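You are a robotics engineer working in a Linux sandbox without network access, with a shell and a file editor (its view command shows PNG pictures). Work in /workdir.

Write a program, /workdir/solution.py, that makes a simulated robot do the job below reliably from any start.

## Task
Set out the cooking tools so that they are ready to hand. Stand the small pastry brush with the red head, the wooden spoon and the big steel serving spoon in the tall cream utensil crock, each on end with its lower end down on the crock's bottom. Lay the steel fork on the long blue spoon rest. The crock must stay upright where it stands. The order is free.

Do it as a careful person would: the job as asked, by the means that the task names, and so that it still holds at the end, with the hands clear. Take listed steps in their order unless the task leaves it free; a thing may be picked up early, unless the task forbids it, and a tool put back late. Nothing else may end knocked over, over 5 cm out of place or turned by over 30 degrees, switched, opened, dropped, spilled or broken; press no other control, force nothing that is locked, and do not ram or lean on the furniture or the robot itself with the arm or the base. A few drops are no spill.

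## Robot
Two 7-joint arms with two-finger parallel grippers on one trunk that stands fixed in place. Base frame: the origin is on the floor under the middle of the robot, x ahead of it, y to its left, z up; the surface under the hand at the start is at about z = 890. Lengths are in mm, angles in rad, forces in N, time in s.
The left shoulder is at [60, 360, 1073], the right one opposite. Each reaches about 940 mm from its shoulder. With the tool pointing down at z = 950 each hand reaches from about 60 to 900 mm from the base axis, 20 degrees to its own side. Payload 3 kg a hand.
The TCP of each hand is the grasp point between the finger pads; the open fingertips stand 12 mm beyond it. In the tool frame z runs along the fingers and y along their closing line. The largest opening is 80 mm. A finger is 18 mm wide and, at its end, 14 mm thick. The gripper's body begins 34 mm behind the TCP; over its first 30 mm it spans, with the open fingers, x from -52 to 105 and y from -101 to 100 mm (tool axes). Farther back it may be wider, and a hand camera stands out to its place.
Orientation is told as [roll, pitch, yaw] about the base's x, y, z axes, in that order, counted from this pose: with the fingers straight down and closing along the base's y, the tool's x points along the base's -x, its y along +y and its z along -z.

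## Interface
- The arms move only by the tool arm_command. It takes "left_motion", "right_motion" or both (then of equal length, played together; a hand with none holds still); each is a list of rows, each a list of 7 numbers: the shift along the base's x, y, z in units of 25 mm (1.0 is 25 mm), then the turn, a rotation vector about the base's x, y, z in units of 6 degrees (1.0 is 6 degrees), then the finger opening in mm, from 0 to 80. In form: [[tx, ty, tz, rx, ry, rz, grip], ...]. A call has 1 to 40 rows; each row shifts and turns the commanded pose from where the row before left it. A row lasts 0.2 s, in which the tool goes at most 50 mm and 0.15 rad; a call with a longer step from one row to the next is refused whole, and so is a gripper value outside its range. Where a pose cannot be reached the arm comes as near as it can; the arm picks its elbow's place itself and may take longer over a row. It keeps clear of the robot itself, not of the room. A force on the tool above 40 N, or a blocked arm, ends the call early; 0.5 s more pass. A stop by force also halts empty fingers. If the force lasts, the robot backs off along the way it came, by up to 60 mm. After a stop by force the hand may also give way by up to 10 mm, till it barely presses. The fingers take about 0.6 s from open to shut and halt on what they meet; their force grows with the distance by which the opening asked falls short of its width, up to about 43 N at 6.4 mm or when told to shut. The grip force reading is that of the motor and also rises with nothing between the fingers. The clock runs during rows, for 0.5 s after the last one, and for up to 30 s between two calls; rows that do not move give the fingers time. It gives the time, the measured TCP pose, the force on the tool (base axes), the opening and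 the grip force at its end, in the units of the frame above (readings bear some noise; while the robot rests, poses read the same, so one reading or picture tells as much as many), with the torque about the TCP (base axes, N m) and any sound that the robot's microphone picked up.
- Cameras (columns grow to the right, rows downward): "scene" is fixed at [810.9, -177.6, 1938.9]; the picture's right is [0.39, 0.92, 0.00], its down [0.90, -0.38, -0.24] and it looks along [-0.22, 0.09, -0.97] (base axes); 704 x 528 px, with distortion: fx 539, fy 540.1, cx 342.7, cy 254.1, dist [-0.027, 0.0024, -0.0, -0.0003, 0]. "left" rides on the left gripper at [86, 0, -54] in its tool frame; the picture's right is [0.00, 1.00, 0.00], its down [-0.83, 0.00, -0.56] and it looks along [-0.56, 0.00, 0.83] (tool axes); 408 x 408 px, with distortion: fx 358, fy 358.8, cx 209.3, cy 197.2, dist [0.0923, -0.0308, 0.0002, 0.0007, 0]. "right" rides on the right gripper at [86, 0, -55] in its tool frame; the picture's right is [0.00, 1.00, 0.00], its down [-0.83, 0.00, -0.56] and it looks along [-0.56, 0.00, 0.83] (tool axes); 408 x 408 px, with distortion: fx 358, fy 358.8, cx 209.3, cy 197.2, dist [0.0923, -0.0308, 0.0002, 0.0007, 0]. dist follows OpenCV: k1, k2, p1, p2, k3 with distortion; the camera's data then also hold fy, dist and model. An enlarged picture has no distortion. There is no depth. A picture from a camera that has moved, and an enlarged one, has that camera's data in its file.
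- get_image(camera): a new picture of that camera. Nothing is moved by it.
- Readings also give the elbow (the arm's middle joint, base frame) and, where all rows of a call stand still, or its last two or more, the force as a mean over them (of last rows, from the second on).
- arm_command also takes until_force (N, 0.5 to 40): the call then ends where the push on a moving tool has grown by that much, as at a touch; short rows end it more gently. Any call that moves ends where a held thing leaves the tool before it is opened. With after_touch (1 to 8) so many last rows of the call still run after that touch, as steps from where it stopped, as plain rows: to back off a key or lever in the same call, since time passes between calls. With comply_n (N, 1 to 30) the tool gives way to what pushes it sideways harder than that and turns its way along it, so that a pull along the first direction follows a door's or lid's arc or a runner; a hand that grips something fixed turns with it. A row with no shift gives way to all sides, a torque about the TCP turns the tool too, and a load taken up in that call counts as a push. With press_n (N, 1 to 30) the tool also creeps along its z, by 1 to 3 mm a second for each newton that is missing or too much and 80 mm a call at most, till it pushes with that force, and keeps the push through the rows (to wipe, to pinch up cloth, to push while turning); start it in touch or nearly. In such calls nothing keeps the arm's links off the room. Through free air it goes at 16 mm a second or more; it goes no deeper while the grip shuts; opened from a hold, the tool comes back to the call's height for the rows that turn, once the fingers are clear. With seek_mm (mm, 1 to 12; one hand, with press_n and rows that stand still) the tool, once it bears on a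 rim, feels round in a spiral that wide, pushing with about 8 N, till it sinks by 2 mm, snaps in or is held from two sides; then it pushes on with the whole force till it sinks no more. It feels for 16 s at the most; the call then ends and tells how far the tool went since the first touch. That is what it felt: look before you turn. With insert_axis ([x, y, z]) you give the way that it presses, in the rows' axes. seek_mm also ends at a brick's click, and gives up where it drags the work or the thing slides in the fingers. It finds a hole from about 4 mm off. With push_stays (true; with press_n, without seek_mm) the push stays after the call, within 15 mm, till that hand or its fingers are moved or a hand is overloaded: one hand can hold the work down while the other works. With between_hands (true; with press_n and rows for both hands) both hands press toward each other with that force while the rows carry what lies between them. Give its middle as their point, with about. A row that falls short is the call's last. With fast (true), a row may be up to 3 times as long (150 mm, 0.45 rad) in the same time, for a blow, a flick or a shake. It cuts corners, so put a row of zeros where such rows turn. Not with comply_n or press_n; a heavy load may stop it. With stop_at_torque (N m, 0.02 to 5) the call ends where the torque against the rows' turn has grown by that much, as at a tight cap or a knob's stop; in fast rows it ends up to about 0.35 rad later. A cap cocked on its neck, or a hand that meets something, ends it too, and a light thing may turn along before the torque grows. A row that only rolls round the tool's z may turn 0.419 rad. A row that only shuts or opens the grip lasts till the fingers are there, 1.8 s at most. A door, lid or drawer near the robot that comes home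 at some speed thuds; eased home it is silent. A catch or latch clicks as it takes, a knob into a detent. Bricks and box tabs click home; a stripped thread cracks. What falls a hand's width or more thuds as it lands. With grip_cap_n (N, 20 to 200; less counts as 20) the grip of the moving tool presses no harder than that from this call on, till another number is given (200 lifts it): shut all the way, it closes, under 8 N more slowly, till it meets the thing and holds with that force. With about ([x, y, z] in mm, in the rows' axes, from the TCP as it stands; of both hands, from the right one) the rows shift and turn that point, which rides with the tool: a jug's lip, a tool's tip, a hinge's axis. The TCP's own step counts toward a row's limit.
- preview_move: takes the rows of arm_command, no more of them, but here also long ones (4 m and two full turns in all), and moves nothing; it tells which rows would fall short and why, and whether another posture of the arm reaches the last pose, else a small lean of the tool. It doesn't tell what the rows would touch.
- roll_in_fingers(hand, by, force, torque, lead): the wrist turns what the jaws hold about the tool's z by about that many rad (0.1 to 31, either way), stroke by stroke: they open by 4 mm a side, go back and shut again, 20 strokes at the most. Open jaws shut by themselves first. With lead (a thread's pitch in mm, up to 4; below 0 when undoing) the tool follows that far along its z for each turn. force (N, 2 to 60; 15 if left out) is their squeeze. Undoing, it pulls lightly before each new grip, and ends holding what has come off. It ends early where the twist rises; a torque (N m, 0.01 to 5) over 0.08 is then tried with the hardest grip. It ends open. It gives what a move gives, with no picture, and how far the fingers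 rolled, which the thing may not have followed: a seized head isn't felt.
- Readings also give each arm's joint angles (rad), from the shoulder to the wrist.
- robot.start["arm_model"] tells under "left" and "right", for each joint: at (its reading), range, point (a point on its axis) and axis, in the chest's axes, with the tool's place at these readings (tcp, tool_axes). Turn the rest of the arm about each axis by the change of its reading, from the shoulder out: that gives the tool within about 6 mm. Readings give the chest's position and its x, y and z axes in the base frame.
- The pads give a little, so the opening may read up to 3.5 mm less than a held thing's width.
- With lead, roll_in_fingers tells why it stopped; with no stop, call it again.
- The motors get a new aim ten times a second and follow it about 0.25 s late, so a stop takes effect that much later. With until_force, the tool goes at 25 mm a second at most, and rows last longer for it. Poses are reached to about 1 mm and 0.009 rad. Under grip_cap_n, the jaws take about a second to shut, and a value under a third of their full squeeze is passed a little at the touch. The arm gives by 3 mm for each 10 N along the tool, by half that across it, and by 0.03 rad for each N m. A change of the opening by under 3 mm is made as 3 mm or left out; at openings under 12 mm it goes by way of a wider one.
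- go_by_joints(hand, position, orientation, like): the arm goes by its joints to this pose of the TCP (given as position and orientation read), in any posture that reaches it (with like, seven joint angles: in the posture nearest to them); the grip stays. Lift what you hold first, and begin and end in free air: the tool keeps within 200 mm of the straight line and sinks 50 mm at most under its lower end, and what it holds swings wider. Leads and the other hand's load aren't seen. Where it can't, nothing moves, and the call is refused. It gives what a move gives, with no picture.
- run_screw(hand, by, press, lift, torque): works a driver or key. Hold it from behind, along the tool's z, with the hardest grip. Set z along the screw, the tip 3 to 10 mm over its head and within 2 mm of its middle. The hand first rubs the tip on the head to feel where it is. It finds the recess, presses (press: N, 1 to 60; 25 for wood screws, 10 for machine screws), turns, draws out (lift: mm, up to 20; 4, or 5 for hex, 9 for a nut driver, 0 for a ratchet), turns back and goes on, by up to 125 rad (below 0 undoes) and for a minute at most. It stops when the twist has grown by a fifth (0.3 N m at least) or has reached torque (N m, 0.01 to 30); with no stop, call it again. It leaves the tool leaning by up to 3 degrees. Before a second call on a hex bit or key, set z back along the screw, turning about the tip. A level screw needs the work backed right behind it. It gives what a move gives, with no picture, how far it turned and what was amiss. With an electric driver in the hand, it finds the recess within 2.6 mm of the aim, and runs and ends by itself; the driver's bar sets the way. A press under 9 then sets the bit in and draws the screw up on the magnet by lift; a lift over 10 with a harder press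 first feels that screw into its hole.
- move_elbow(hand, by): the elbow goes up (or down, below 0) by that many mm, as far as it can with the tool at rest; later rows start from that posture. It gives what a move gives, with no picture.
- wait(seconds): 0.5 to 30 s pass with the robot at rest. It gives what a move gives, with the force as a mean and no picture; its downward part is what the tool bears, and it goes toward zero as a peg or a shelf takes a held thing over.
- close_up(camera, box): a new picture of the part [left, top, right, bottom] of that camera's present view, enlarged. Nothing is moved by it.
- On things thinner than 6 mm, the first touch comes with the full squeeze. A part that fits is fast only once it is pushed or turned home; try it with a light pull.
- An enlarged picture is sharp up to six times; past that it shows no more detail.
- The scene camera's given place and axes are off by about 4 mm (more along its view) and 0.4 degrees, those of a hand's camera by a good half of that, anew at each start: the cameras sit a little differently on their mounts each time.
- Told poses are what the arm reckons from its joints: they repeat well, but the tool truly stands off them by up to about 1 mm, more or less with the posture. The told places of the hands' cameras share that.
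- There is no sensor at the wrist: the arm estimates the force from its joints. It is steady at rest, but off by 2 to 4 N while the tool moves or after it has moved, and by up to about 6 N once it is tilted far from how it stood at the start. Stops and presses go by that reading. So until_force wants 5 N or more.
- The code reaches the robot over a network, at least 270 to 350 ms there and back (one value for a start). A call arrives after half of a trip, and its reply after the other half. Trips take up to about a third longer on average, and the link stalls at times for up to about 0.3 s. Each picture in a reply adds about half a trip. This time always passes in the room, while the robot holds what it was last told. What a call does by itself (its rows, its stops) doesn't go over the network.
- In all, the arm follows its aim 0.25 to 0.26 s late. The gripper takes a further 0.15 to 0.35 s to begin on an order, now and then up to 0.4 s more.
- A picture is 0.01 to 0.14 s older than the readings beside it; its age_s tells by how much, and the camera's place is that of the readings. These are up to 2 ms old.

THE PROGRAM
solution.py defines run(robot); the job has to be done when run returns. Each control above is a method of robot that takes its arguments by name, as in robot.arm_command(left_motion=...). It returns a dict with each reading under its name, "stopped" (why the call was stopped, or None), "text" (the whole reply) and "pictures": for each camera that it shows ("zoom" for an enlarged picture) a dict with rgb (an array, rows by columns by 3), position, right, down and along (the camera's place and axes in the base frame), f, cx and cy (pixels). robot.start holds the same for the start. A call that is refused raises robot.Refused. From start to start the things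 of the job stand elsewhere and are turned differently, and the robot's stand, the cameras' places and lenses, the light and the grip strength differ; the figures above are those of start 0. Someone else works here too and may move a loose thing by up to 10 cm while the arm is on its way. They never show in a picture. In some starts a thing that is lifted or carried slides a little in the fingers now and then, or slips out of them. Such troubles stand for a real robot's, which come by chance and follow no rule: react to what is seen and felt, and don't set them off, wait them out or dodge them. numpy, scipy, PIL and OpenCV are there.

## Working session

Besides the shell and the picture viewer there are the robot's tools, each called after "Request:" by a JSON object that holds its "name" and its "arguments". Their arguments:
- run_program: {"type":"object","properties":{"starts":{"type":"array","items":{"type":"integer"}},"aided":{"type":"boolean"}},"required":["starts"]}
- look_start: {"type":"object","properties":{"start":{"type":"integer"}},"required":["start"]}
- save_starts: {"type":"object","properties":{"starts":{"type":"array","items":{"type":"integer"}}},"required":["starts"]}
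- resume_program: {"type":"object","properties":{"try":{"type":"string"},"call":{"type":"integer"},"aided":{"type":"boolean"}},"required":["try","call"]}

Start 0 reads:
clock: 0.0
left_position: [632.5, 294.6, 1121.5]
left_orientation: [0.0, 0.0, 0.0]
left_wrist_force: [0.0, 0.0, 0.0]
left_moment: [0.0, 0.0, 0.0]
left_grip_width: 80.0
left_gripper_force: 0.0
left_joint angles: [0.103, 0.052, 0.012, 1.871, 0.0, 1.216, 0.115]
left_elbow: [159.0, 349.0, 1384.1]
right_position: [540.8, -283.6, 1130.9]
right_orientation: [0.0, 0.0, 0.0]
right_wrist_force: [0.0, 0.0, 0.0]
right_moment: [0.0, 0.0, 0.0]
right_grip_width: 80.0
right_gripper_force: 0.1
right_joint angles: [0.073, -0.222, 0.079, 2.161, 0.019, 1.203, 0.141]
right_elbow: [70.0, -353.1, 1399.1]
chest position: [-0.0, 0.1, 1073.1]
chest axes: [[1.0, 0.0, 0.0], [0.0, 1.0, 0.0], [0.0, 0.0, 1.0]]
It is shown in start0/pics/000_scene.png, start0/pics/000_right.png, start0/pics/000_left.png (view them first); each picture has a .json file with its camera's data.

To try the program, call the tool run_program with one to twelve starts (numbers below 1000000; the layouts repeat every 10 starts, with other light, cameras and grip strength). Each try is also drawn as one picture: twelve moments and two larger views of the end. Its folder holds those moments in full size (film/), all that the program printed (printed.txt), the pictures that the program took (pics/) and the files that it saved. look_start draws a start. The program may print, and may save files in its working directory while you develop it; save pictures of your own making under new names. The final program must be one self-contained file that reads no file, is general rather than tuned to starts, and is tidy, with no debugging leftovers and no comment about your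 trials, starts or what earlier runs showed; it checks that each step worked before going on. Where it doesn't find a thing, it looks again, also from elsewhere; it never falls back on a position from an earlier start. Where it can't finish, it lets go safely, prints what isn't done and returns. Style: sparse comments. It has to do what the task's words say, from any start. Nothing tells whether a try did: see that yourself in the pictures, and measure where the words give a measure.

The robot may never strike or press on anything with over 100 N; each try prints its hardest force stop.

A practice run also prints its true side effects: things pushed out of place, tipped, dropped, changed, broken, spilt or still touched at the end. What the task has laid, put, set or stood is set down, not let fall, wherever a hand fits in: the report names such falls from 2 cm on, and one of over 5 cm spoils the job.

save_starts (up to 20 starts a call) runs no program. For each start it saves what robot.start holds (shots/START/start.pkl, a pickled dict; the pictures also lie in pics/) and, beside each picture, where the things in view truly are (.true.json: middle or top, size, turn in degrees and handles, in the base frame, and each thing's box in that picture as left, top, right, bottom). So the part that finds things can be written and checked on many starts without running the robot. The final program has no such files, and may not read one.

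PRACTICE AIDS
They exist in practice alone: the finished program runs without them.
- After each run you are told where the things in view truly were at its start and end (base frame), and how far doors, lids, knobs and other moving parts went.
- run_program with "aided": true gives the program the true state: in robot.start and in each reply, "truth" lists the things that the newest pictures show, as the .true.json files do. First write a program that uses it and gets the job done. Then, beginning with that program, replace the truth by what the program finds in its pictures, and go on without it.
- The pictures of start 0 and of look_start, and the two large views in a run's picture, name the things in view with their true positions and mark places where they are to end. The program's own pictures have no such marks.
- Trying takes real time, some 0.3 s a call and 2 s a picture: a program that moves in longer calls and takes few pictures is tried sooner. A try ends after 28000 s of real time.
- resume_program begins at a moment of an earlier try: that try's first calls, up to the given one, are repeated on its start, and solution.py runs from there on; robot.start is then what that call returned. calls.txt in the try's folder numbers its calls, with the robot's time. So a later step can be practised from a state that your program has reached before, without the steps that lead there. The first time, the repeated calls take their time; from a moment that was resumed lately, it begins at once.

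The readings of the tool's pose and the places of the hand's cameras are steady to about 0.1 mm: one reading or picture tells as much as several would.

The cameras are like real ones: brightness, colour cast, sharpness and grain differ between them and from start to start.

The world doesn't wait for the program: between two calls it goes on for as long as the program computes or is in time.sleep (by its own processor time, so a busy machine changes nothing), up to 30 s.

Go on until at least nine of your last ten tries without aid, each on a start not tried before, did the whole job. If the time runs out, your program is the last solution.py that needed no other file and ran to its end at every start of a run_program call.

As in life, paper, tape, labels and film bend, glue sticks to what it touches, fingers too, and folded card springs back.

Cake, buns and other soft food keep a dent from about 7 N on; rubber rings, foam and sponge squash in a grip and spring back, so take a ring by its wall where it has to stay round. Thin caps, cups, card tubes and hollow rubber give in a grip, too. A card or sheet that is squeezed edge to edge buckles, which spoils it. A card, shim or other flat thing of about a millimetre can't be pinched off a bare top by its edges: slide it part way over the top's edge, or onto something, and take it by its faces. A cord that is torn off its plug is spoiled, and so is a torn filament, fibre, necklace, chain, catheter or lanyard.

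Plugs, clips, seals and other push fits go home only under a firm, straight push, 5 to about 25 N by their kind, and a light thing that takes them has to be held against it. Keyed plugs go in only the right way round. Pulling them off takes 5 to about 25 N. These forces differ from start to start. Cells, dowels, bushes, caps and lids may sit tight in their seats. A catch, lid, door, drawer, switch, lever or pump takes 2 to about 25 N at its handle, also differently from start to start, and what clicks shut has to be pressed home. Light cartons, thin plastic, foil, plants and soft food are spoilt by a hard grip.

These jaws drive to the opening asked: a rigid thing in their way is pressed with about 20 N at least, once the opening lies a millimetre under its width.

```bash
cd /workdir; ls -laR . | head -50; cat start0/pics/*.json; nproc; free -g; python3 -c "import sys, cv2, scipy, numpy; print(sys.version, cv2.__version__, scipy.__version__, numpy.__version__)"; pip list 2>/dev/null
```

```text
.:
total 16
drwxr-xr-x  4 agent agent 4096 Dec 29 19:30 .
drwxr-xr-x 22 root  root  4096 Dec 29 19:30 ..
drwxr-xr-x  2 agent agent 4096 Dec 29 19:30 pics
drwxr-xr-x  3 agent agent 4096 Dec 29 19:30 start0

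./pics:
total 8
drwxr-xr-x 2 agent agent 4096 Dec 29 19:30 .
drwxr-xr-x 4 agent agent 4096 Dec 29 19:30 ..

./start0:
total 12
drwxr-xr-x 3 agent agent 4096 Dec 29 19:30 .
drwxr-xr-x 4 agent agent 4096 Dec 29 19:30 ..
drwxr-xr-x 2 agent agent 4096 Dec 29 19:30 pics

./start0/pics:
total 1084
drwxr-xr-x 2 agent agent   4096 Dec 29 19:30 .
drwxr-xr-x 3 agent agent   4096 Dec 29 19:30 ..
-rw-r--r-- 1 agent agent    271 Jan  1  1970 000_left.json
-rw-r--r-- 1 agent agent 259108 Jan  1  1970 000_left.png
-rw-r--r-- 1 agent agent    272 Jan  1  1970 000_right.json
-rw-r--r-- 1 agent agent 241247 Jan  1  1970 000_right.png
-rw-r--r-- 1 agent agent    271 Jan  1  1970 000_scene.json
-rw-r--r-- 1 agent agent 584079 Jan  1  1970 000_scene.png
{"position": [546.9, 294.2, 1176.5], "right": [-0.001, 1.0, -0.0001], "down": [0.8268, 0.0008, 0.5624], "along": [0.5624, 0.0004, -0.8268], "f": 358.0, "cx": 209.3, "cy": 197.2, "fy": 358.8, "dist": [0.0923, -0.0308, 0.0002, 0.0007, 0], "model": "radial", "age_s": 0.113}{"position": [454.5, -283.0, 1185.4], "right": [-0.0012, 1.0, 0.0002], "down": [0.8274, 0.0009, 0.5616], "along": [0.5616, 0.0008, -0.8274], "f": 358.0, "cx": 209.3, "cy": 197.2, "fy": 358.8, "dist": [0.0923, -0.0308, 0.0002, 0.0007, 0], "model": "radial", "age_s": 0.125}{"position": [810.9, -177.6, 1938.9], "right": [0.3864, 0.9223, 0.0], "down": [0.8965, -0.3755, -0.2353], "along": [-0.217, 0.0909, -0.9719], "f": 539.0, "cx": 342.7, "cy": 254.1, "fy": 540.1, "dist": [-0.027, 0.0024, -0.0, -0.0003, 0], "model": "radial", "age_s": 0.107}2
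               total        used        free      shared  buff/cache   available
Mem:               3           0           3           0           0           3
Swap:              0           0           0
3.13.15 (main, Aug  5 2026, 12:25:43) [GCC 15.3.0] 4.12.0 1.16.1 2.3.5
```

View /workdir/start0/pics/000_scene.png

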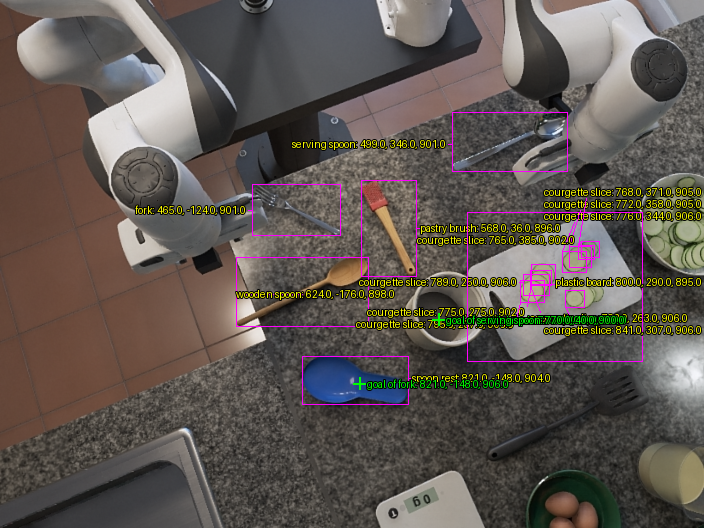

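View /workdir/start0/pics/000_right.png

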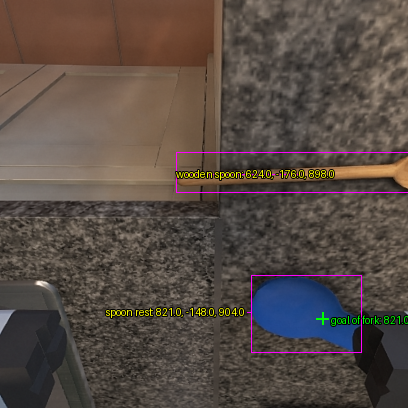

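View /workdir/start0/pics/000_left.png

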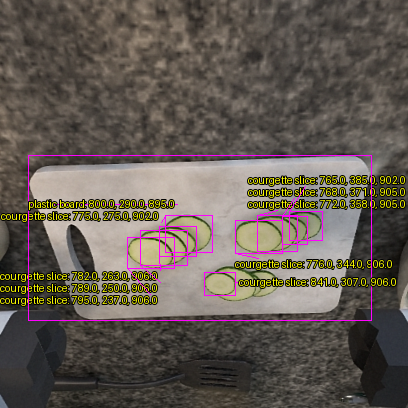

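Request:
{"name": "save_starts", "arguments": {"starts": [0,1,2,3,4,5,6,7,8,9,10,11,12,13,14,15,16,17,18,19]}}

```text
shots/0: start.pkl, pics/000_scene.true.json, pics/000_right.true.json, pics/000_left.true.json
shots/1: start.pkl, pics/000_scene.true.json, pics/000_right.true.json, pics/000_left.true.json
shots/2: start.pkl, pics/000_scene.true.json, pics/000_right.true.json, pics/000_left.true.json
shots/3: start.pkl, pics/000_scene.true.json, pics/000_right.true.json, pics/000_left.true.json
shots/4: start.pkl, pics/000_scene.true.json, pics/000_right.true.json, pics/000_left.true.json
shots/5: start.pkl, pics/000_scene.true.json, pics/000_right.true.json, pics/000_left.true.json
shots/6: start.pkl, pics/000_scene.true.json, pics/000_right.true.json, pics/000_left.true.json
shots/7: start.pkl, pics/000_scene.true.json, pics/000_right.true.json, pics/000_left.true.json
shots/8: start.pkl, pics/000_scene.true.json, pics/000_right.true.json, pics/000_left.true.json
shots/9: start.pkl, pics/000_scene.true.json, pics/000_right.true.json, pics/000_left.true.json
shots/10: start.pkl, pics/000_scene.true.json, pics/000_right.true.json, pics/000_left.true.json
shots/11: start.pkl, pics/000_scene.true.json, pics/000_right.true.json, pics/000_left.true.json
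shots/12: start.pkl, pics/000_scene.true.json, pics/000_right.true.json, pics/000_left.true.json
shots/13: start.pkl, pics/000_scene.true.json, pics/000_right.true.json, pics/000_left.true.json
shots/14: start.pkl, pics/000_scene.true.json, pics/000_right.true.json, pics/000_left.true.json
shots/15: start.pkl, pics/000_scene.true.json, pics/000_right.true.json, pics/000_left.true.json
shots/16: start.pkl, pics/000_scene.true.json, pics/000_right.true.json, pics/000_left.true.json
shots/17: start.pkl, pics/000_scene.true.json, pics/000_right.true.json, pics/000_left.true.json
shots/18: start.pkl, pics/000_scene.true.json, pics/000_right.true.json, pics/000_left.true.json
shots/19: start.pkl, pics/000_scene.true.json, pics/000_right.true.json, pics/000_left.true.json
```

```bash
cd /workdir; ls shots/0/pics; cat shots/0/pics/000_scene.true.json; python3 -c "
import pickle
d=pickle.load(open('shots/0/start.pkl','rb'))
for k,v in d.items():
    if k=='pictures':
        for c,p in v.items(): print(c,{a:(b if a!='rgb' else b.shape) for a,b in p.items()})
    else: print(k,v)
"
```

```text
000_left.json
000_left.png
000_left.true.json
000_right.json
000_right.png
000_right.true.json
000_scene.json
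000_scene.png
000_scene.true.json
{"time_s": 0.0, "things": [{"name": "pastry brush", "centre": [568.0, 36.0, 896.0], "size": [206.0, 36.0, 11.0], "yaw": -179.0, "tilt": 0, "foot_top_z": [890.0, 901.0], "handles": [[607.0, 37.0, 895.0]], "box": [361, 180, 416, 276]}, {"name": "crock", "top": [770.0, 40.0, 900.0], "size": [80.0, 80.0], "yaw": -90.0}, {"name": "wooden spoon", "centre": [624.0, -176.0, 898.0], "size": [279.0, 48.0, 16.0], "yaw": 93.0, "tilt": 0, "foot_top_z": [890.0, 906.0], "handles": [[627.0, -231.0, 896.0]], "box": [236, 257, 368, 326]}, {"name": "serving spoon", "centre": [499.0, 346.0, 901.0], "size": [268.0, 57.0, 21.0], "yaw": 90.0, "tilt": 0, "foot_top_z": [890.0, 912.0], "handles": [[499.0, 309.0, 900.0]], "box": [452, 112, 567, 171]}, {"name": "fork", "centre": [465.0, -124.0, 901.0], "size": [195.0, 25.0, 22.0], "yaw": -140.0, "tilt": 0, "foot_top_z": [890.0, 912.0], "handles": [[486.0, -106.0, 897.0]], "box": [252, 184, 340, 235]}, {"name": "spoon rest", "centre": [821.0, -148.0, 904.0], "size": [198.0, 85.0, 28.0], "yaw": -123.0, "tilt": 0, "foot_top_z": [890.0, 918.0], "box": [302, 356, 408, 404]}, {"name": "courgette slice", "centre": [775.0, 275.0, 902.0], "size": [47.0, 43.0, 3.0], "yaw": -90.0, "tilt": 0, "foot_top_z": [901.0, 904.0], "box": [531, 264, 555, 284]}, {"name": "courgette slice", "centre": [776.0, 344.0, 906.0], "size": [45.0, 40.0, 3.0], "yaw": -90.0, "tilt": 9, "foot_top_z": [901.0, 911.0], "box": [562, 251, 586, 272]}, {"name": "courgette slice", "centre": [782.0, 263.0, 906.0], "size": [42.0, 37.0, 2.0], "yaw": -90.0, "tilt": 9, "foot_top_z": [901.0, 911.0], "box": [530, 270, 551, 285]}, {"name": "courgette slice", "centre": [772.0, 358.0, 905.0], "size": [46.0, 42.0, 2.0], "yaw": -90.0, "tilt": 9, "foot_top_z": [900.0, 911.0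], "box": [569, 246, 591, 267]}, {"name": "courgette slice", "centre": [768.0, 371.0, 905.0], "size": [37.0, 33.0, 2.0], "yaw": -90.0, "tilt": 9, "foot_top_z": [901.0, 910.0], "box": [578, 245, 594, 259]}, {"name": "courgette slice", "centre": [789.0, 250.0, 906.0], "size": [48.0, 43.0, 3.0], "yaw": -90.0, "tilt": 9, "foot_top_z": [900.0, 912.0], "box": [523, 274, 549, 295]}, {"name": "courgette slice", "centre": [765.0, 385.0, 902.0], "size": [37.0, 33.0, 2.0], "yaw": -90.0, "tilt": 0, "foot_top_z": [901.0, 903.0], "box": [581, 241, 599, 257]}, {"name": "courgette slice", "centre": [795.0, 237.0, 906.0], "size": [46.0, 40.0, 2.0], "yaw": -90.0, "tilt": 9, "foot_top_z": [900.0, 912.0], "box": [520, 280, 544, 302]}, {"name": "plastic board", "centre": [800.0, 290.0, 895.0], "size": [300.0, 200.0, 11.0], "yaw": -88.0, "tilt": 0, "foot_top_z": [890.0, 901.0], "box": [467, 212, 642, 361]}, {"name": "courgette slice", "centre": [841.0, 307.0, 906.0], "size": [34.0, 31.0, 2.0], "yaw": -89.0, "tilt": 8, "foot_top_z": [902.0, 910.0], "box": [565, 290, 584, 307]}]}stopped None
text clock: 0.0
left_position: [632.5, 294.6, 1121.5]
left_orientation: [0.0, 0.0, 0.0]
left_wrist_force: [0.0, 0.0, 0.0]
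left_moment: [0.0, 0.0, 0.0]
left_grip_width: 80.0
left_gripper_force: 0.0
left_joint angles: [0.103, 0.052, 0.012, 1.871, 0.0, 1.216, 0.115]
left_elbow: [159.0, 349.0, 1384.1]
right_position: [540.8, -283.6, 1130.9]
right_orientation: [0.0, 0.0, 0.0]
right_wrist_force: [0.0, 0.0, 0.0]
right_moment: [0.0, 0.0, 0.0]
right_grip_width: 80.0
right_gripper_force: 0.1
right_joint angles: [0.073, -0.222, 0.079, 2.161, 0.019, 1.203, 0.141]
right_elbow: [70.0, -353.1, 1399.1]
chest position: [-0.0, 0.1, 1073.1]
chest axes: [[1.0, 0.0, 0.0], [0.0, 1.0, 0.0], [0.0, 0.0, 1.0]]
clock 0.0
left_position [632.5, 294.6, 1121.5]
left_orientation [0.0, 0.0, 0.0]
left_wrist_force [0.0, 0.0, 0.0]
left_moment [0.0, 0.0, 0.0]
left_grip_width 80.0
left_gripper_force 0.0
left_joint angles [0.103, 0.052, 0.012, 1.871, 0.0, 1.216, 0.115]
left_elbow [159.0, 349.0, 1384.1]
right_position [540.8, -283.6, 1130.9]
right_orientation [0.0, 0.0, 0.0]
right_wrist_force [0.0, 0.0, 0.0]
right_moment [0.0, 0.0, 0.0]
right_grip_width 80.0
right_gripper_force 0.1
right_joint angles [0.073, -0.222, 0.079, 2.161, 0.019, 1.203, 0.141]
right_elbow [70.0, -353.1, 1399.1]
chest position [-0.0, 0.1, 1073.1]
chest axes [[1.0, 0.0, 0.0], [0.0, 1.0, 0.0], [0.0, 0.0, 1.0]]
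scene {'position': array([ 810.9, -177.6, 1938.9]), 'right': array([0.3864, 0.9223, 0.    ]), 'down': array([ 0.8965, -0.3755, -0.2353]), 'along': array([-0.217 ,  0.0909, -0.9719]), 'f': 539.0, 'cx': 342.7, 'cy': 254.1, 'fy': 540.1, 'dist': array([-0.027 ,  0.0024, -0.    , -0.0003,  0.    ]), 'model': 'radial', 'age_s': 0.107, 'rgb': (528, 704, 3)}
right {'position': array([ 454.5, -283. , 1185.4]), 'right': array([-1.2e-03,  1.0e+00,  2.0e-04]), 'down': array([0.8274, 0.0009, 0.5616]), 'along': array([ 5.616e-01,  8.000e-04, -8.274e-01]), 'f': 358.0, 'cx': 209.3, 'cy': 197.2, 'fy': 358.8, 'dist': array([ 0.0923, -0.0308,  0.0002,  0.0007,  0.    ]), 'model': 'radial', 'age_s': 0.125, 'rgb': (408, 408, 3)}
left {'position': array([ 546.9,  294.2, 1176.5]), 'right': array([-1.e-03,  1.e+00, -1.e-04]), 'down': array([8.268e-01, 8.000e-04, 5.624e-01]), 'along': array([ 5.624e-01,  4.000e-04, -8.268e-01]), 'f': 358.0, 'cx': 209.3, 'cy': 197.2, 'fy': 358.8, 'dist': array([ 0.0923, -0.0308,  0.0002,  0.0007,  0.    ]), 'model': 'radial', 'age_s': 0.113, 'rgb': (408, 408, 3)}
arm_model {'left': {'at': [0.10263, 0.05323, 0.01152, 1.87187, -0.0007, 1.21597, 0.11467], 'range': [[-2.86234, 2.86234], [-1.72788, 1.72788], [-2.86234, 2.86234], [0.10472, 3.03687], [-2.86234, 2.86234], [-0.57596, 3.12414], [-3.64774, 2.07694]], 'point': [[60.0, 360.0, 0.0], [60.0, 360.0, 0.0], [76.7, 358.3, 315.6], [158.6, 348.9, 311.2], [544.8, 304.5, 255.3], [544.8, 304.5, 255.3], [632.3, 294.5, 148.4]], 'axis': [[0.0, 0.0, -1.0], [0.1025, 0.9947, 0.0], [-0.0529, 0.0055, -0.9986], [0.114, 0.9935, -0.0006], [-0.9318, 0.1072, 0.3469], [0.1143, 0.9935, 0.0], [-0.0005, 0.0, 1.0]], 'slides': [False, False, False, False, False, False, False], 'tcp': [632.3, 294.4, 48.4], 'tool_axes': [[-1.0, -0.0002, -0.0005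], [-0.0002, 1.0, 0.0], [0.0005, 0.0, -1.0]]}, 'right': {'at': [0.07313, -0.22218, 0.07784, 2.16107, 0.0185, 1.20271, 0.14207], 'range': [[-2.86234, 2.86234], [-1.72788, 1.72788], [-2.86234, 2.86234], [0.10472, 3.03687], [-2.86234, 2.86234], [-0.57596, 3.12414], [-3.64774, 2.07694]], 'point': [[60.0, -360.0, 0.0], [60.0, -360.0, 0.0], [-9.4, -365.1, 308.2], [70.1, -352.8, 326.4], [453.9, -296.2, 264.9], [453.9, -296.2, 264.9], [540.9, -283.8, 157.8]], 'axis': [[0.0, 0.0, 1.0], [-0.073, 0.9973, 0.0], [-0.2197, -0.0161, 0.9754], [-0.1485, 0.9888, -0.0171], [0.9233, 0.1324, -0.3605], [-0.1419, 0.9899, 0.0002], [-0.0007, 0.0001, -1.0]], 'slides': [False, False, False, False, False, False, False], 'tcp': [540.9, -283.7, 57.8], 'tool_axes': [[-1.0, -0.0003, 0.0007], [-0.0003, 1.0, 0.0001], [-0.0007, 0.0001, -1.0]]}}
```

```bash
cd /workdir; mkdir -p v; python3 -c "
import pickle, numpy as np, cv2
ims=[pickle.load(open(f'shots/{i}/start.pkl','rb'))['pictures']['scene']['rgb'] for i in range(20)]
for k in range(5):
    a=[ims[4*k+j].copy() for j in range(4)]
    for j in range(4): cv2.putText(a[j],str(4*k+j),(10,30),0,1,(255,255,0),2)
    m=np.vstack([np.hstack(a[:2]),np.hstack(a[2:])])
    cv2.imwrite(f'v/m{k}.png',m[...,::-1])
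"
```

```text
(no output)
```

View /workdir/v/m0.png

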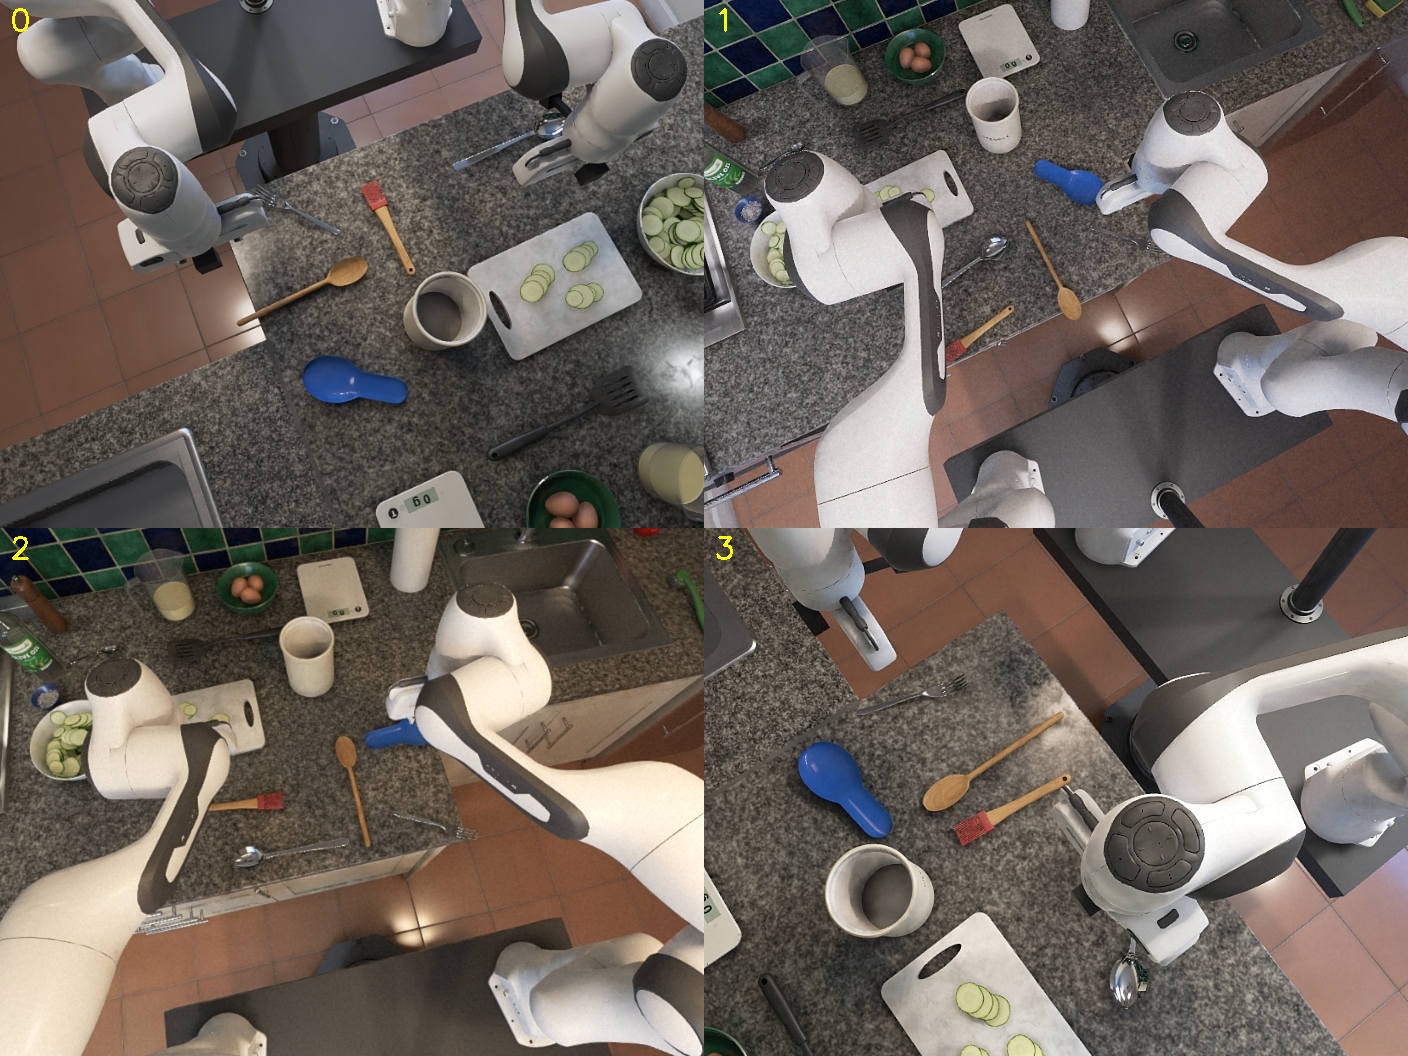

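View /workdir/v/m1.png

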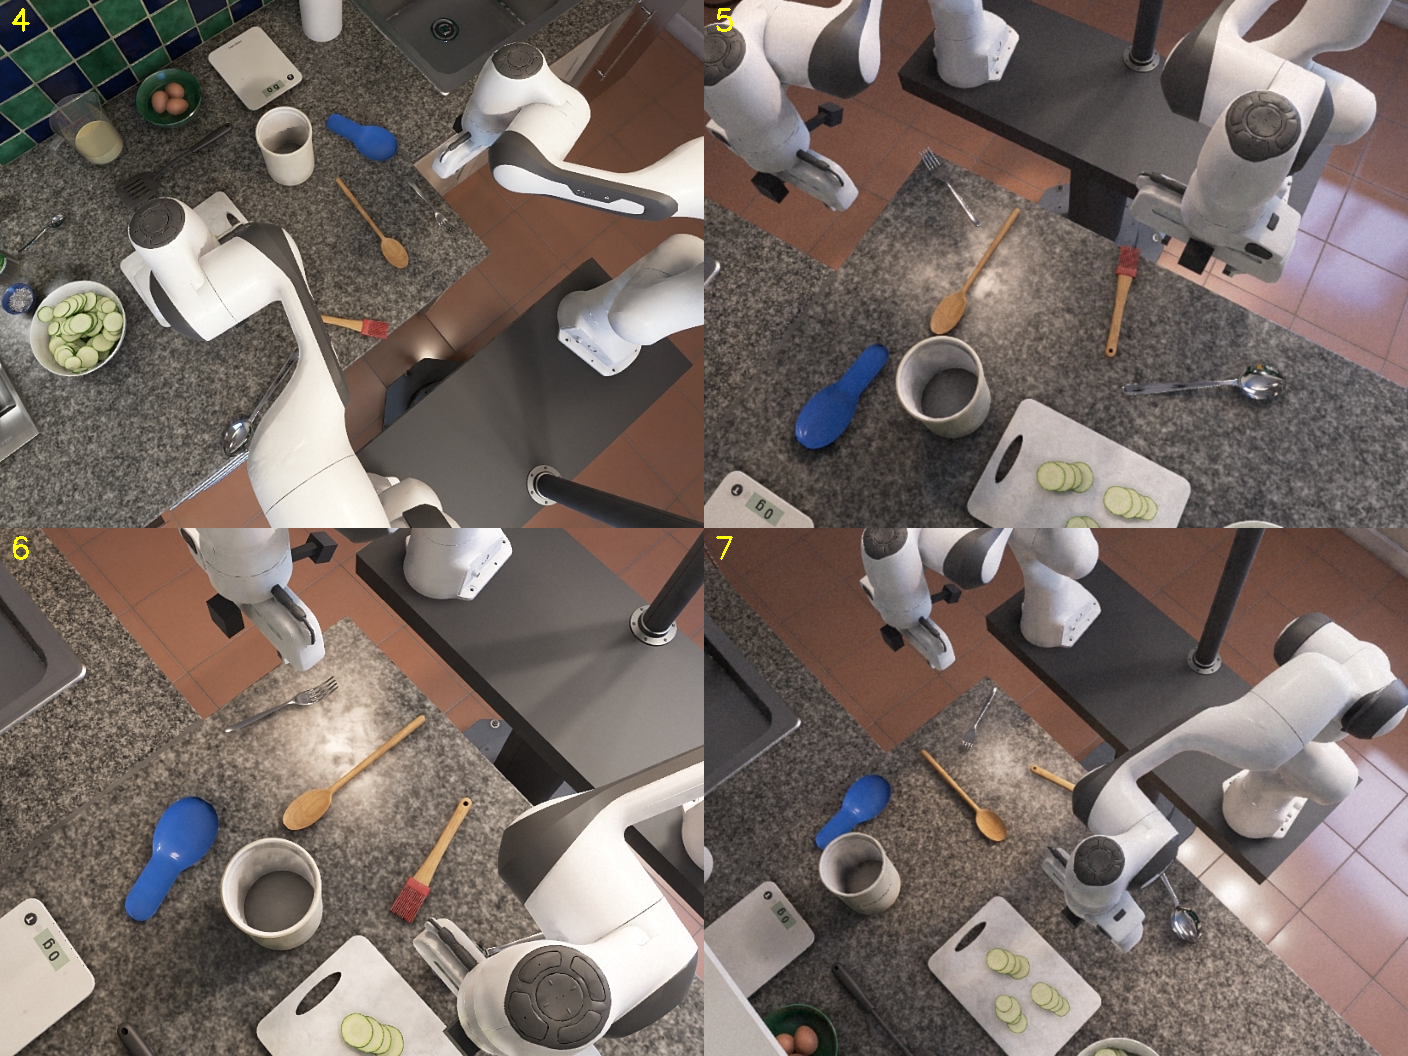

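View /workdir/v/m2.png

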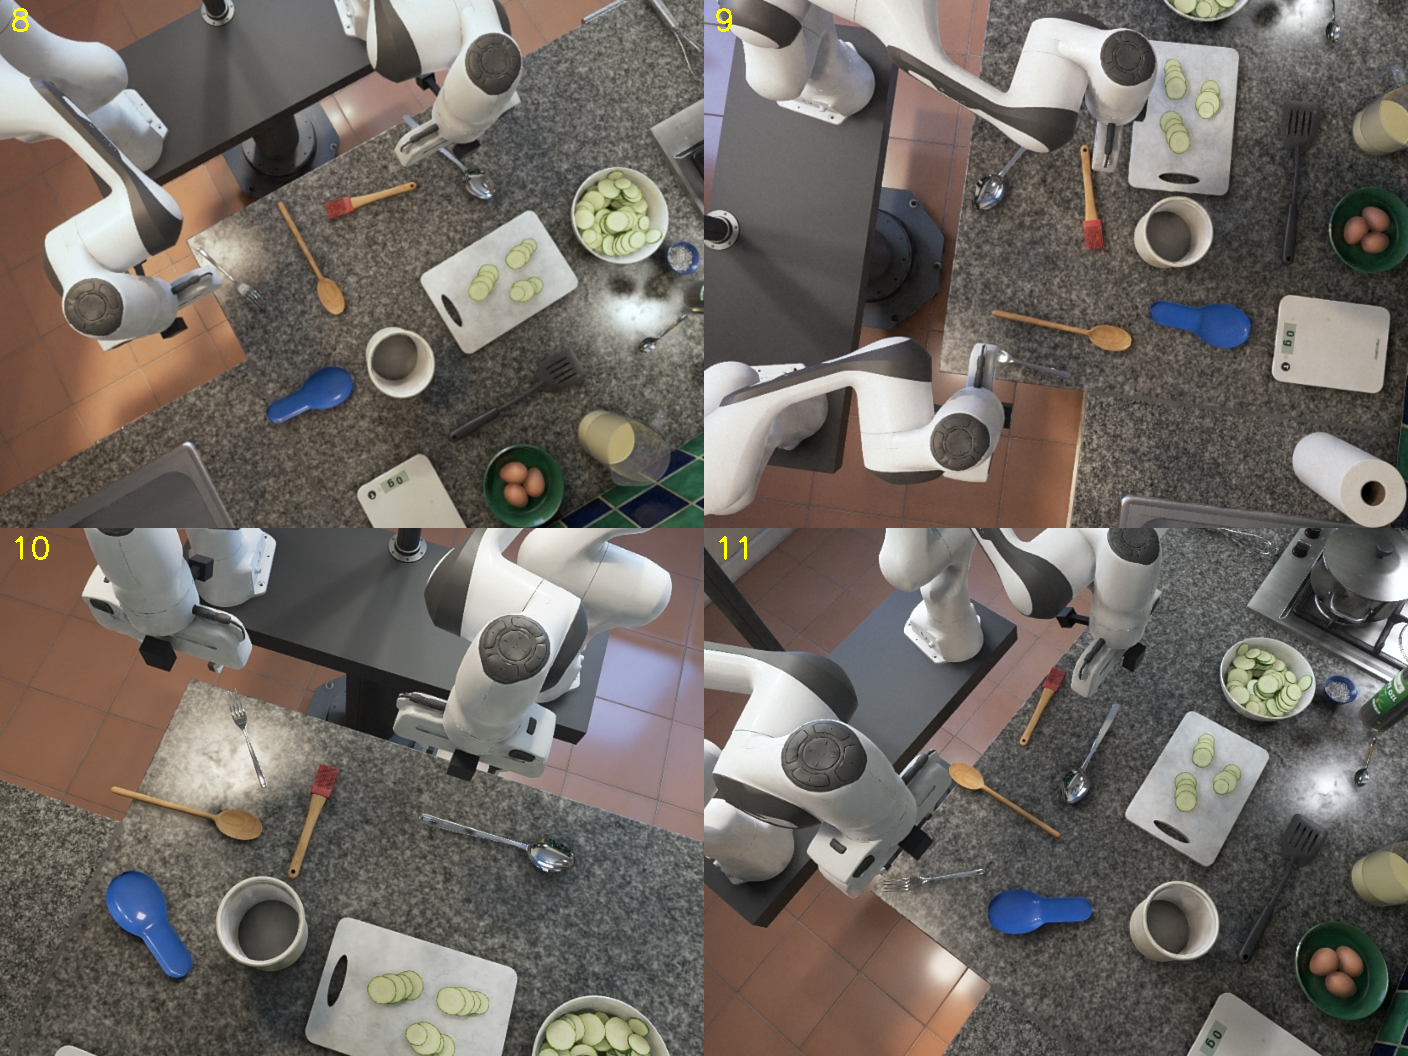

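```bash
cd /workdir; python3 -c "
import json,pickle
for i in range(20):
    t=json.load(open(f'shots/{i}/pics/000_scene.true.json'))['things']
    d=pickle.load(open(f'shots/{i}/start.pkl','rb'))
    print(i,d['left_position'],d['right_position'],d['chest position'],d['pictures']['scene']['position'], d['pictures']['scene']['f'])
    if i<11:
      for x in t:
        if 'courg' in x['name']: continue
        print('    ',{k:v for k,v in x.items() if k not in('box','tilt')})
"
```

```text
0 [632.5, 294.6, 1121.5] [540.8, -283.6, 1130.9] [-0.0, 0.1, 1073.1] [ 810.9 -177.6 1938.9] 539.0
     {'name': 'pastry brush', 'centre': [568.0, 36.0, 896.0], 'size': [206.0, 36.0, 11.0], 'yaw': -179.0, 'foot_top_z': [890.0, 901.0], 'handles': [[607.0, 37.0, 895.0]]}
     {'name': 'crock', 'top': [770.0, 40.0, 900.0], 'size': [80.0, 80.0], 'yaw': -90.0}
     {'name': 'wooden spoon', 'centre': [624.0, -176.0, 898.0], 'size': [279.0, 48.0, 16.0], 'yaw': 93.0, 'foot_top_z': [890.0, 906.0], 'handles': [[627.0, -231.0, 896.0]]}
     {'name': 'serving spoon', 'centre': [499.0, 346.0, 901.0], 'size': [268.0, 57.0, 21.0], 'yaw': 90.0, 'foot_top_z': [890.0, 912.0], 'handles': [[499.0, 309.0, 900.0]]}
     {'name': 'fork', 'centre': [465.0, -124.0, 901.0], 'size': [195.0, 25.0, 22.0], 'yaw': -140.0, 'foot_top_z': [890.0, 912.0], 'handles': [[486.0, -106.0, 897.0]]}
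     {'name': 'spoon rest', 'centre': [821.0, -148.0, 904.0], 'size': [198.0, 85.0, 28.0], 'yaw': -123.0, 'foot_top_z': [890.0, 918.0]}
     {'name': 'plastic board', 'centre': [800.0, 290.0, 895.0], 'size': [300.0, 200.0, 11.0], 'yaw': -88.0, 'foot_top_z': [890.0, 901.0]}
1 [606.6, 292.8, 1211.0] [496.7, -172.6, 1173.8] [-0.0, 0.0, 1073.1] [ 313.2  111.2 1921.2] 418.8
     {'name': 'pastry brush', 'centre': [420.0, 253.0, 896.0], 'size': [206.0, 36.0, 11.0], 'yaw': 102.0, 'foot_top_z': [890.0, 901.0], 'handles': [[428.0, 215.0, 895.0]]}
     {'name': 'wooden spoon', 'centre': [487.0, 25.0, 898.0], 'size': [279.0, 48.0, 16.0], 'yaw': -179.0, 'foot_top_z': [890.0, 906.0], 'handles': [[542.0, 26.0, 896.0]]}
     {'name': 'serving spoon', 'centre': [576.0, 225.0, 901.0], 'size': [268.0, 57.0, 21.0], 'yaw': -82.0, 'foot_top_z': [890.0, 912.0], 'handles': [[570.0, 262.0, 900.0]]}
     {'name': 'fork', 'centre': [474.0, -183.0, 901.0], 'size': [195.0, 25.0, 22.0], 'yaw': -135.0, 'foot_top_z': [890.0, 912.0], 'handles': [[493.0, -164.0, 897.0]]}
     {'name': 'spoon rest', 'centre': [677.0, -114.0, 904.0], 'size': [198.0, 85.0, 28.0], 'yaw': -142.0, 'foot_top_z': [890.0, 918.0]}
     {'name': 'plastic board', 'centre': [800.0, 290.0, 895.0], 'size': [300.0, 200.0, 11.0], 'yaw': -88.0, 'foot_top_z': [890.0, 901.0]}
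2 [592.1, 261.5, 1124.2] [572.5, -205.4, 1165.8] [-0.1, 0.1, 1073.2] [ 224.6   44.1 1861.4] 435.0
     {'name': 'pastry brush', 'centre': [572.0, 224.0, 896.0], 'size': [206.0, 36.0, 11.0], 'yaw': -97.0, 'foot_top_z': [890.0, 901.0], 'handles': [[576.0, 262.0, 895.0]]}
     {'name': 'wooden spoon', 'centre': [550.0, -50.0, 898.0], 'size': [279.0, 48.0, 16.0], 'yaw': 0.0, 'foot_top_z': [890.0, 906.0], 'handles': [[495.0, -50.0, 896.0]]}
     {'name': 'serving spoon', 'centre': [436.0, 125.0, 901.0], 'size': [268.0, 57.0, 21.0], 'yaw': 89.0, 'foot_top_z': [890.0, 912.0], 'handles': [[436.0, 87.0, 900.0]]}
     {'name': 'fork', 'centre': [429.0, -209.0, 901.0], 'size': [195.0, 25.0, 22.0], 'yaw': -120.0, 'foot_top_z': [890.0, 912.0], 'handles': [[443.0, -185.0, 897.0]]}
     {'name': 'spoon rest', 'centre': [664.0, -200.0, 904.0], 'size': [198.0, 85.0, 28.0], 'yaw': -88.0, 'foot_top_z': [890.0, 918.0]}
     {'name': 'plastic board', 'centre': [800.0, 290.0, 895.0], 'size': [300.0, 200.0, 11.0], 'yaw': -88.0, 'foot_top_z': [890.0, 901.0]}
3 [553.3, 228.3, 1187.4] [621.8, -248.3, 1142.7] [-0.1, -0.1, 1072.9] [ 657.2  239.2 1925.6] 640.0
     {'name': 'pastry brush', 'centre': [572.0, 33.0, 896.0], 'size': [206.0, 36.0, 11.0], 'yaw': -7.0, 'foot_top_z': [890.0, 901.0], 'handles': [[534.0, 38.0, 895.0]]}
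     {'name': 'crock', 'top': [807.0, 45.0, 900.0], 'size': [80.0, 80.0], 'yaw': -81.0}
     {'name': 'wooden spoon', 'centre': [550.0, -50.0, 898.0], 'size': [279.0, 48.0, 16.0], 'yaw': 0.0, 'foot_top_z': [890.0, 906.0], 'handles': [[495.0, -50.0, 896.0]]}
     {'name': 'serving spoon', 'centre': [521.0, 291.0, 901.0], 'size': [268.0, 57.0, 21.0], 'yaw': 46.0, 'foot_top_z': [890.0, 912.0], 'handles': [[495.0, 264.0, 900.0]]}
     {'name': 'fork', 'centre': [604.0, -224.0, 901.0], 'size': [195.0, 25.0, 22.0], 'yaw': 161.0, 'foot_top_z': [890.0, 912.0], 'handles': [[630.0, -233.0, 897.0]]}
     {'name': 'spoon rest', 'centre': [777.0, -146.0, 904.0], 'size': [198.0, 85.0, 28.0], 'yaw': -81.0, 'foot_top_z': [890.0, 918.0]}
     {'name': 'plastic board', 'centre': [800.0, 290.0, 895.0], 'size': [300.0, 200.0, 11.0], 'yaw': -88.0, 'foot_top_z': [890.0, 901.0]}
     {'name': 'utensil crock', 'centre': [807.0, 45.0, 970.0], 'size': [125.0, 122.0, 160.0], 'yaw': -81.0, 'foot_top_z': [890.0, 1050.0]}
4 [565.3, 315.3, 1195.9] [488.9, -219.5, 1142.8] [0.0, 0.1, 1073.2] [ 265.1  268.6 2033.7] 503.8
     {'name': 'pastry brush', 'centre': [414.0, 158.0, 896.0], 'size': [206.0, 36.0, 11.0], 'yaw': -139.0, 'foot_top_z': [890.0, 901.0], 'handles': [[443.0, 183.0, 895.0]]}
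     {'name': 'wooden spoon', 'centre': [567.0, -42.0, 898.0], 'size': [279.0, 48.0, 16.0], 'yaw': 178.0, 'foot_top_z': [890.0, 906.0], 'handles': [[622.0, -45.0, 896.0]]}
     {'name': 'serving spoon', 'centre': [384.0, 393.0, 901.0], 'size': [268.0, 57.0, 21.0], 'yaw': 109.0, 'foot_top_z': [890.0, 912.0], 'handles': [[397.0, 358.0, 900.0]]}
     {'name': 'fork', 'centre': [510.0, -184.0, 901.0], 'size': [195.0, 25.0, 22.0], 'yaw': 177.0, 'foot_top_z': [890.0, 912.0], 'handles': [[537.0, -185.0, 897.0]]}
     {'name': 'spoon rest', 'centre': [758.0, -165.0, 904.0], 'size': [198.0, 85.0, 28.0], 'yaw': -159.0, 'foot_top_z': [890.0, 918.0]}
     {'name': 'plastic board', 'centre': [750.0, 340.0, 895.0], 'size': [300.0, 200.0, 11.0], 'yaw': -88.0, 'foot_top_z': [890.0, 901.0]}
5 [475.8, 330.0, 1178.6] [642.9, -211.5, 1143.5] [-0.0, -0.1, 1073.2] [ 880.1  328.2 1940.2] 631.7
     {'name': 'pastry brush', 'centre': [477.0, 249.0, 896.0], 'size': [206.0, 36.0, 11.0], 'yaw': -164.0, 'foot_top_z': [890.0, 901.0], 'handles': [[514.0, 260.0, 895.0]]}
     {'name': 'crock', 'top': [770.0, 90.0, 900.0], 'size': [80.0, 80.0], 'yaw': -90.0}
     {'name': 'wooden spoon', 'centre': [550.0, 0.0, 898.0], 'size': [279.0, 48.0, 16.0], 'yaw': 0.0, 'foot_top_z': [890.0, 906.0], 'handles': [[495.0, 0.0, 896.0]]}
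     {'name': 'serving spoon', 'centre': [546.0, 437.0, 901.0], 'size': [268.0, 57.0, 21.0], 'yaw': 122.0, 'foot_top_z': [890.0, 912.0], 'handles': [[566.0, 405.0, 900.0]]}
     {'name': 'fork', 'centre': [435.0, -134.0, 901.0], 'size': [195.0, 25.0, 22.0], 'yaw': -115.0, 'foot_top_z': [890.0, 912.0], 'handles': [[446.0, -109.0, 897.0]]}
     {'name': 'spoon rest', 'centre': [850.0, -71.0, 904.0], 'size': [198.0, 85.0, 28.0], 'yaw': -4.0, 'foot_top_z': [890.0, 918.0]}
     {'name': 'utensil crock', 'centre': [770.0, 90.0, 970.0], 'size': [125.0, 122.0, 160.0], 'yaw': -90.0, 'foot_top_z': [890.0, 1050.0]}
     {'name': 'plastic board', 'centre': [800.0, 340.0, 895.0], 'size': [300.0, 200.0, 11.0], 'yaw': -88.0, 'foot_top_z': [890.0, 901.0]}
6 [633.8, 255.9, 1133.5] [541.2, -232.2, 1189.5] [0.0, -0.1, 1072.9] [ 758.1  176.3 1919.2] 709.7
     {'name': 'pastry brush', 'centre': [501.0, 78.0, 896.0], 'size': [206.0, 36.0, 11.0], 'yaw': 18.0, 'foot_top_z': [890.0, 901.0], 'handles': [[464.0, 66.0, 895.0]]}
     {'name': 'crock', 'top': [720.0, -10.0, 900.0], 'size': [80.0, 80.0], 'yaw': -90.0}
     {'name': 'wooden spoon', 'centre': [500.0, -100.0, 898.0], 'size': [279.0, 48.0, 16.0], 'yaw': 0.0, 'foot_top_z': [890.0, 906.0], 'handles': [[445.0, -100.0, 896.0]]}
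     {'name': 'serving spoon', 'centre': [493.0, 248.0, 901.0], 'size': [268.0, 57.0, 21.0], 'yaw': -25.0, 'foot_top_z': [890.0, 912.0], 'handles': [[459.0, 264.0, 900.0]]}
     {'name': 'fork', 'centre': [524.0, -259.0, 901.0], 'size': [195.0, 25.0, 22.0], 'yaw': 164.0, 'foot_top_z': [890.0, 912.0], 'handles': [[550.0, -267.0, 897.0]]}
     {'name': 'spoon rest', 'centre': [800.0, -170.0, 904.0], 'size': [198.0, 85.0, 28.0], 'yaw': -159.0, 'foot_top_z': [890.0, 918.0]}
     {'name': 'plastic board', 'centre': [750.0, 240.0, 895.0], 'size': [300.0, 200.0, 11.0], 'yaw': -88.0, 'foot_top_z': [890.0, 901.0]}
7 [585.1, 312.7, 1111.1] [496.7, -240.4, 1218.9] [-0.1, -0.1, 1073.2] [ 829.3  470.4 2318.2] 709.7
     {'name': 'pastry brush', 'centre': [383.0, 73.0, 896.0], 'size': [206.0, 36.0, 11.0], 'yaw': 108.0, 'foot_top_z': [890.0, 901.0], 'handles': [[395.0, 36.0, 895.0]]}
     {'name': 'crock', 'top': [837.0, -53.0, 900.0], 'size': [80.0, 80.0], 'yaw': 179.0}
     {'name': 'wooden spoon', 'centre': [569.0, -82.0, 898.0], 'size': [279.0, 48.0, 16.0], 'yaw': 90.0, 'foot_top_z': [890.0, 906.0], 'handles': [[568.0, -138.0, 896.0]]}
     {'name': 'serving spoon', 'centre': [390.0, 355.0, 901.0], 'size': [268.0, 57.0, 21.0], 'yaw': 69.0, 'foot_top_z': [890.0, 912.0], 'handles': [[377.0, 320.0, 900.0]]}
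     {'name': 'fork', 'centre': [426.0, -194.0, 901.0], 'size': [195.0, 25.0, 22.0], 'yaw': 25.0, 'foot_top_z': [890.0, 912.0], 'handles': [[401.0, -206.0, 897.0]]}
     {'name': 'spoon rest', 'centre': [769.0, -203.0, 904.0], 'size': [198.0, 85.0, 28.0], 'yaw': -173.0, 'foot_top_z': [890.0, 918.0]}
     {'name': 'plastic board', 'centre': [750.0, 290.0, 895.0], 'size': [300.0, 200.0, 11.0], 'yaw': -88.0, 'foot_top_z': [890.0, 901.0]}
8 [511.1, 214.3, 1138.0] [533.3, -342.8, 1114.9] [0.1, 0.1, 1072.9] [ 672.4  -79.9 1979.4] 491.8
     {'name': 'pastry brush', 'centre': [501.0, 84.0, 896.0], 'size': [206.0, 36.0, 11.0], 'yaw': -103.0, 'foot_top_z': [890.0, 901.0], 'handles': [[509.0, 122.0, 895.0]]}
     {'name': 'crock', 'top': [825.0, -43.0, 900.0], 'size': [80.0, 80.0], 'yaw': 123.0}
     {'name': 'wooden spoon', 'centre': [550.0, -100.0, 898.0], 'size': [279.0, 48.0, 16.0], 'yaw': 0.0, 'foot_top_z': [890.0, 906.0], 'handles': [[495.0, -100.0, 896.0]]}
     {'name': 'serving spoon', 'centre': [501.0, 282.0, 901.0], 'size': [268.0, 57.0, 21.0], 'yaw': 16.0, 'foot_top_z': [890.0, 912.0], 'handles': [[465.0, 271.0, 900.0]]}
     {'name': 'fork', 'centre': [501.0, -274.0, 901.0], 'size': [195.0, 25.0, 22.0], 'yaw': 20.0, 'foot_top_z': [890.0, 912.0], 'handles': [[475.0, -283.0, 897.0]]}
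     {'name': 'spoon rest', 'centre': [813.0, -244.0, 904.0], 'size': [198.0, 85.0, 28.0], 'yaw': 87.0, 'foot_top_z': [890.0, 918.0]}
     {'name': 'plastic board', 'centre': [800.0, 240.0, 895.0], 'size': [300.0, 200.0, 11.0], 'yaw': -88.0, 'foot_top_z': [890.0, 901.0]}
9 [635.4, 256.1, 1164.5] [492.8, -232.8, 1158.9] [-0.0, -0.0, 1073.0] [ 571.6  -44.2 2303.4] 709.7
     {'name': 'pastry brush', 'centre': [633.0, 155.0, 896.0], 'size': [206.0, 36.0, 11.0], 'yaw': -77.0, 'foot_top_z': [890.0, 901.0], 'handles': [[624.0, 193.0, 895.0]]}
     {'name': 'crock', 'top': [790.0, 95.0, 900.0], 'size': [80.0, 80.0], 'yaw': -14.0}
     {'name': 'wooden spoon', 'centre': [610.0, -106.0, 898.0], 'size': [279.0, 48.0, 16.0], 'yaw': -5.0, 'foot_top_z': [890.0, 906.0], 'handles': [[555.0, -101.0, 896.0]]}
     {'name': 'serving spoon', 'centre': [480.0, 219.0, 901.0], 'size': [268.0, 57.0, 21.0], 'yaw': -121.0, 'foot_top_z': [890.0, 912.0], 'handles': [[499.0, 251.0, 900.0]]}
     {'name': 'fork', 'centre': [544.0, -185.0, 901.0], 'size': [195.0, 25.0, 22.0], 'yaw': 172.0, 'foot_top_z': [890.0, 912.0], 'handles': [[571.0, -189.0, 897.0]]}
     {'name': 'spoon rest', 'centre': [877.0, -58.0, 904.0], 'size': [198.0, 85.0, 28.0], 'yaw': -5.0, 'foot_top_z': [890.0, 918.0]}
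     {'name': 'utensil crock', 'centre': [790.0, 95.0, 970.0], 'size': [125.0, 122.0, 160.0], 'yaw': -14.0, 'foot_top_z': [890.0, 1050.0]}
     {'name': 'plastic board', 'centre': [800.0, 340.0, 895.0], 'size': [300.0, 200.0, 11.0], 'yaw': -88.0, 'foot_top_z': [890.0, 901.0]}
10 [477.4, 235.6, 1139.8] [487.6, -163.9, 1207.6] [0.2, -0.0, 1073.0] [ 845.1  184.6 1961.4] 643.6
     {'name': 'pastry brush', 'centre': [568.0, 36.0, 896.0], 'size': [206.0, 36.0, 11.0], 'yaw': -179.0, 'foot_top_z': [890.0, 901.0], 'handles': [[607.0, 37.0, 895.0]]}
     {'name': 'crock', 'top': [770.0, 40.0, 900.0], 'size': [80.0, 80.0], 'yaw': -90.0}
     {'name': 'wooden spoon', 'centre': [624.0, -176.0, 898.0], 'size': [279.0, 48.0, 16.0], 'yaw': 93.0, 'foot_top_z': [890.0, 906.0], 'handles': [[627.0, -232.0, 896.0]]}
     {'name': 'serving spoon', 'centre': [499.0, 346.0, 901.0], 'size': [268.0, 57.0, 21.0], 'yaw': 90.0, 'foot_top_z': [890.0, 912.0], 'handles': [[500.0, 308.0, 900.0]]}
     {'name': 'fork', 'centre': [465.0, -124.0, 901.0], 'size': [195.0, 25.0, 22.0], 'yaw': -140.0, 'foot_top_z': [890.0, 912.0], 'handles': [[486.0, -107.0, 897.0]]}
     {'name': 'spoon rest', 'centre': [821.0, -148.0, 904.0], 'size': [198.0, 85.0, 28.0], 'yaw': -123.0, 'foot_top_z': [890.0, 918.0]}
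     {'name': 'utensil crock', 'centre': [770.0, 40.0, 970.0], 'size': [125.0, 122.0, 160.0], 'yaw': -90.0, 'foot_top_z': [890.0, 1050.0]}
     {'name': 'plastic board', 'centre': [800.0, 290.0, 895.0], 'size': [300.0, 200.0, 11.0], 'yaw': -88.0, 'foot_top_z': [890.0, 901.0]}
11 [549.0, 280.8, 1125.4] [487.3, -170.9, 1198.0] [-0.0, 0.1, 1073.1] [ 752.9 -211.6 1892.6] 506.2
12 [647.7, 197.8, 1124.9] [575.8, -223.9, 1147.5] [0.0, 0.1, 1073.2] [ 428.5  238.9 1888.1] 539.2
13 [637.3, 266.8, 1190.0] [487.3, -223.9, 1213.9] [0.1, 0.1, 1073.0] [ 660.5 -143.1 1915.8] 473.3
14 [464.0, 285.7, 1191.4] [589.1, -234.3, 1154.8] [0.1, 0.0, 1072.9] [ 245.1  122.5 2036.6] 565.7
15 [486.9, 252.8, 1117.3] [540.8, -158.1, 1200.6] [0.0, -0.2, 1072.9] [ 924.6  216.1 1937.3] 602.3
16 [599.0, 221.6, 1153.9] [491.3, -308.9, 1110.7] [0.1, 0.4, 1073.0] [ 276.1  238.4 2236.2] 709.7
17 [517.4, 260.2, 1157.1] [572.8, -184.1, 1213.4] [0.0, 0.1, 1073.1] [ 557.   212.  2051.3] 569.9
18 [563.7, 196.8, 1184.6] [479.9, -280.7, 1199.0] [-0.0, 0.1, 1073.0] [ 813.4 -129.9 1945.5] 508.9
19 [602.2, 241.0, 1199.9] [548.0, -208.6, 1182.4] [-0.2, 0.2, 1073.0] [ 518.9   26.1 1957.9] 474.5
```

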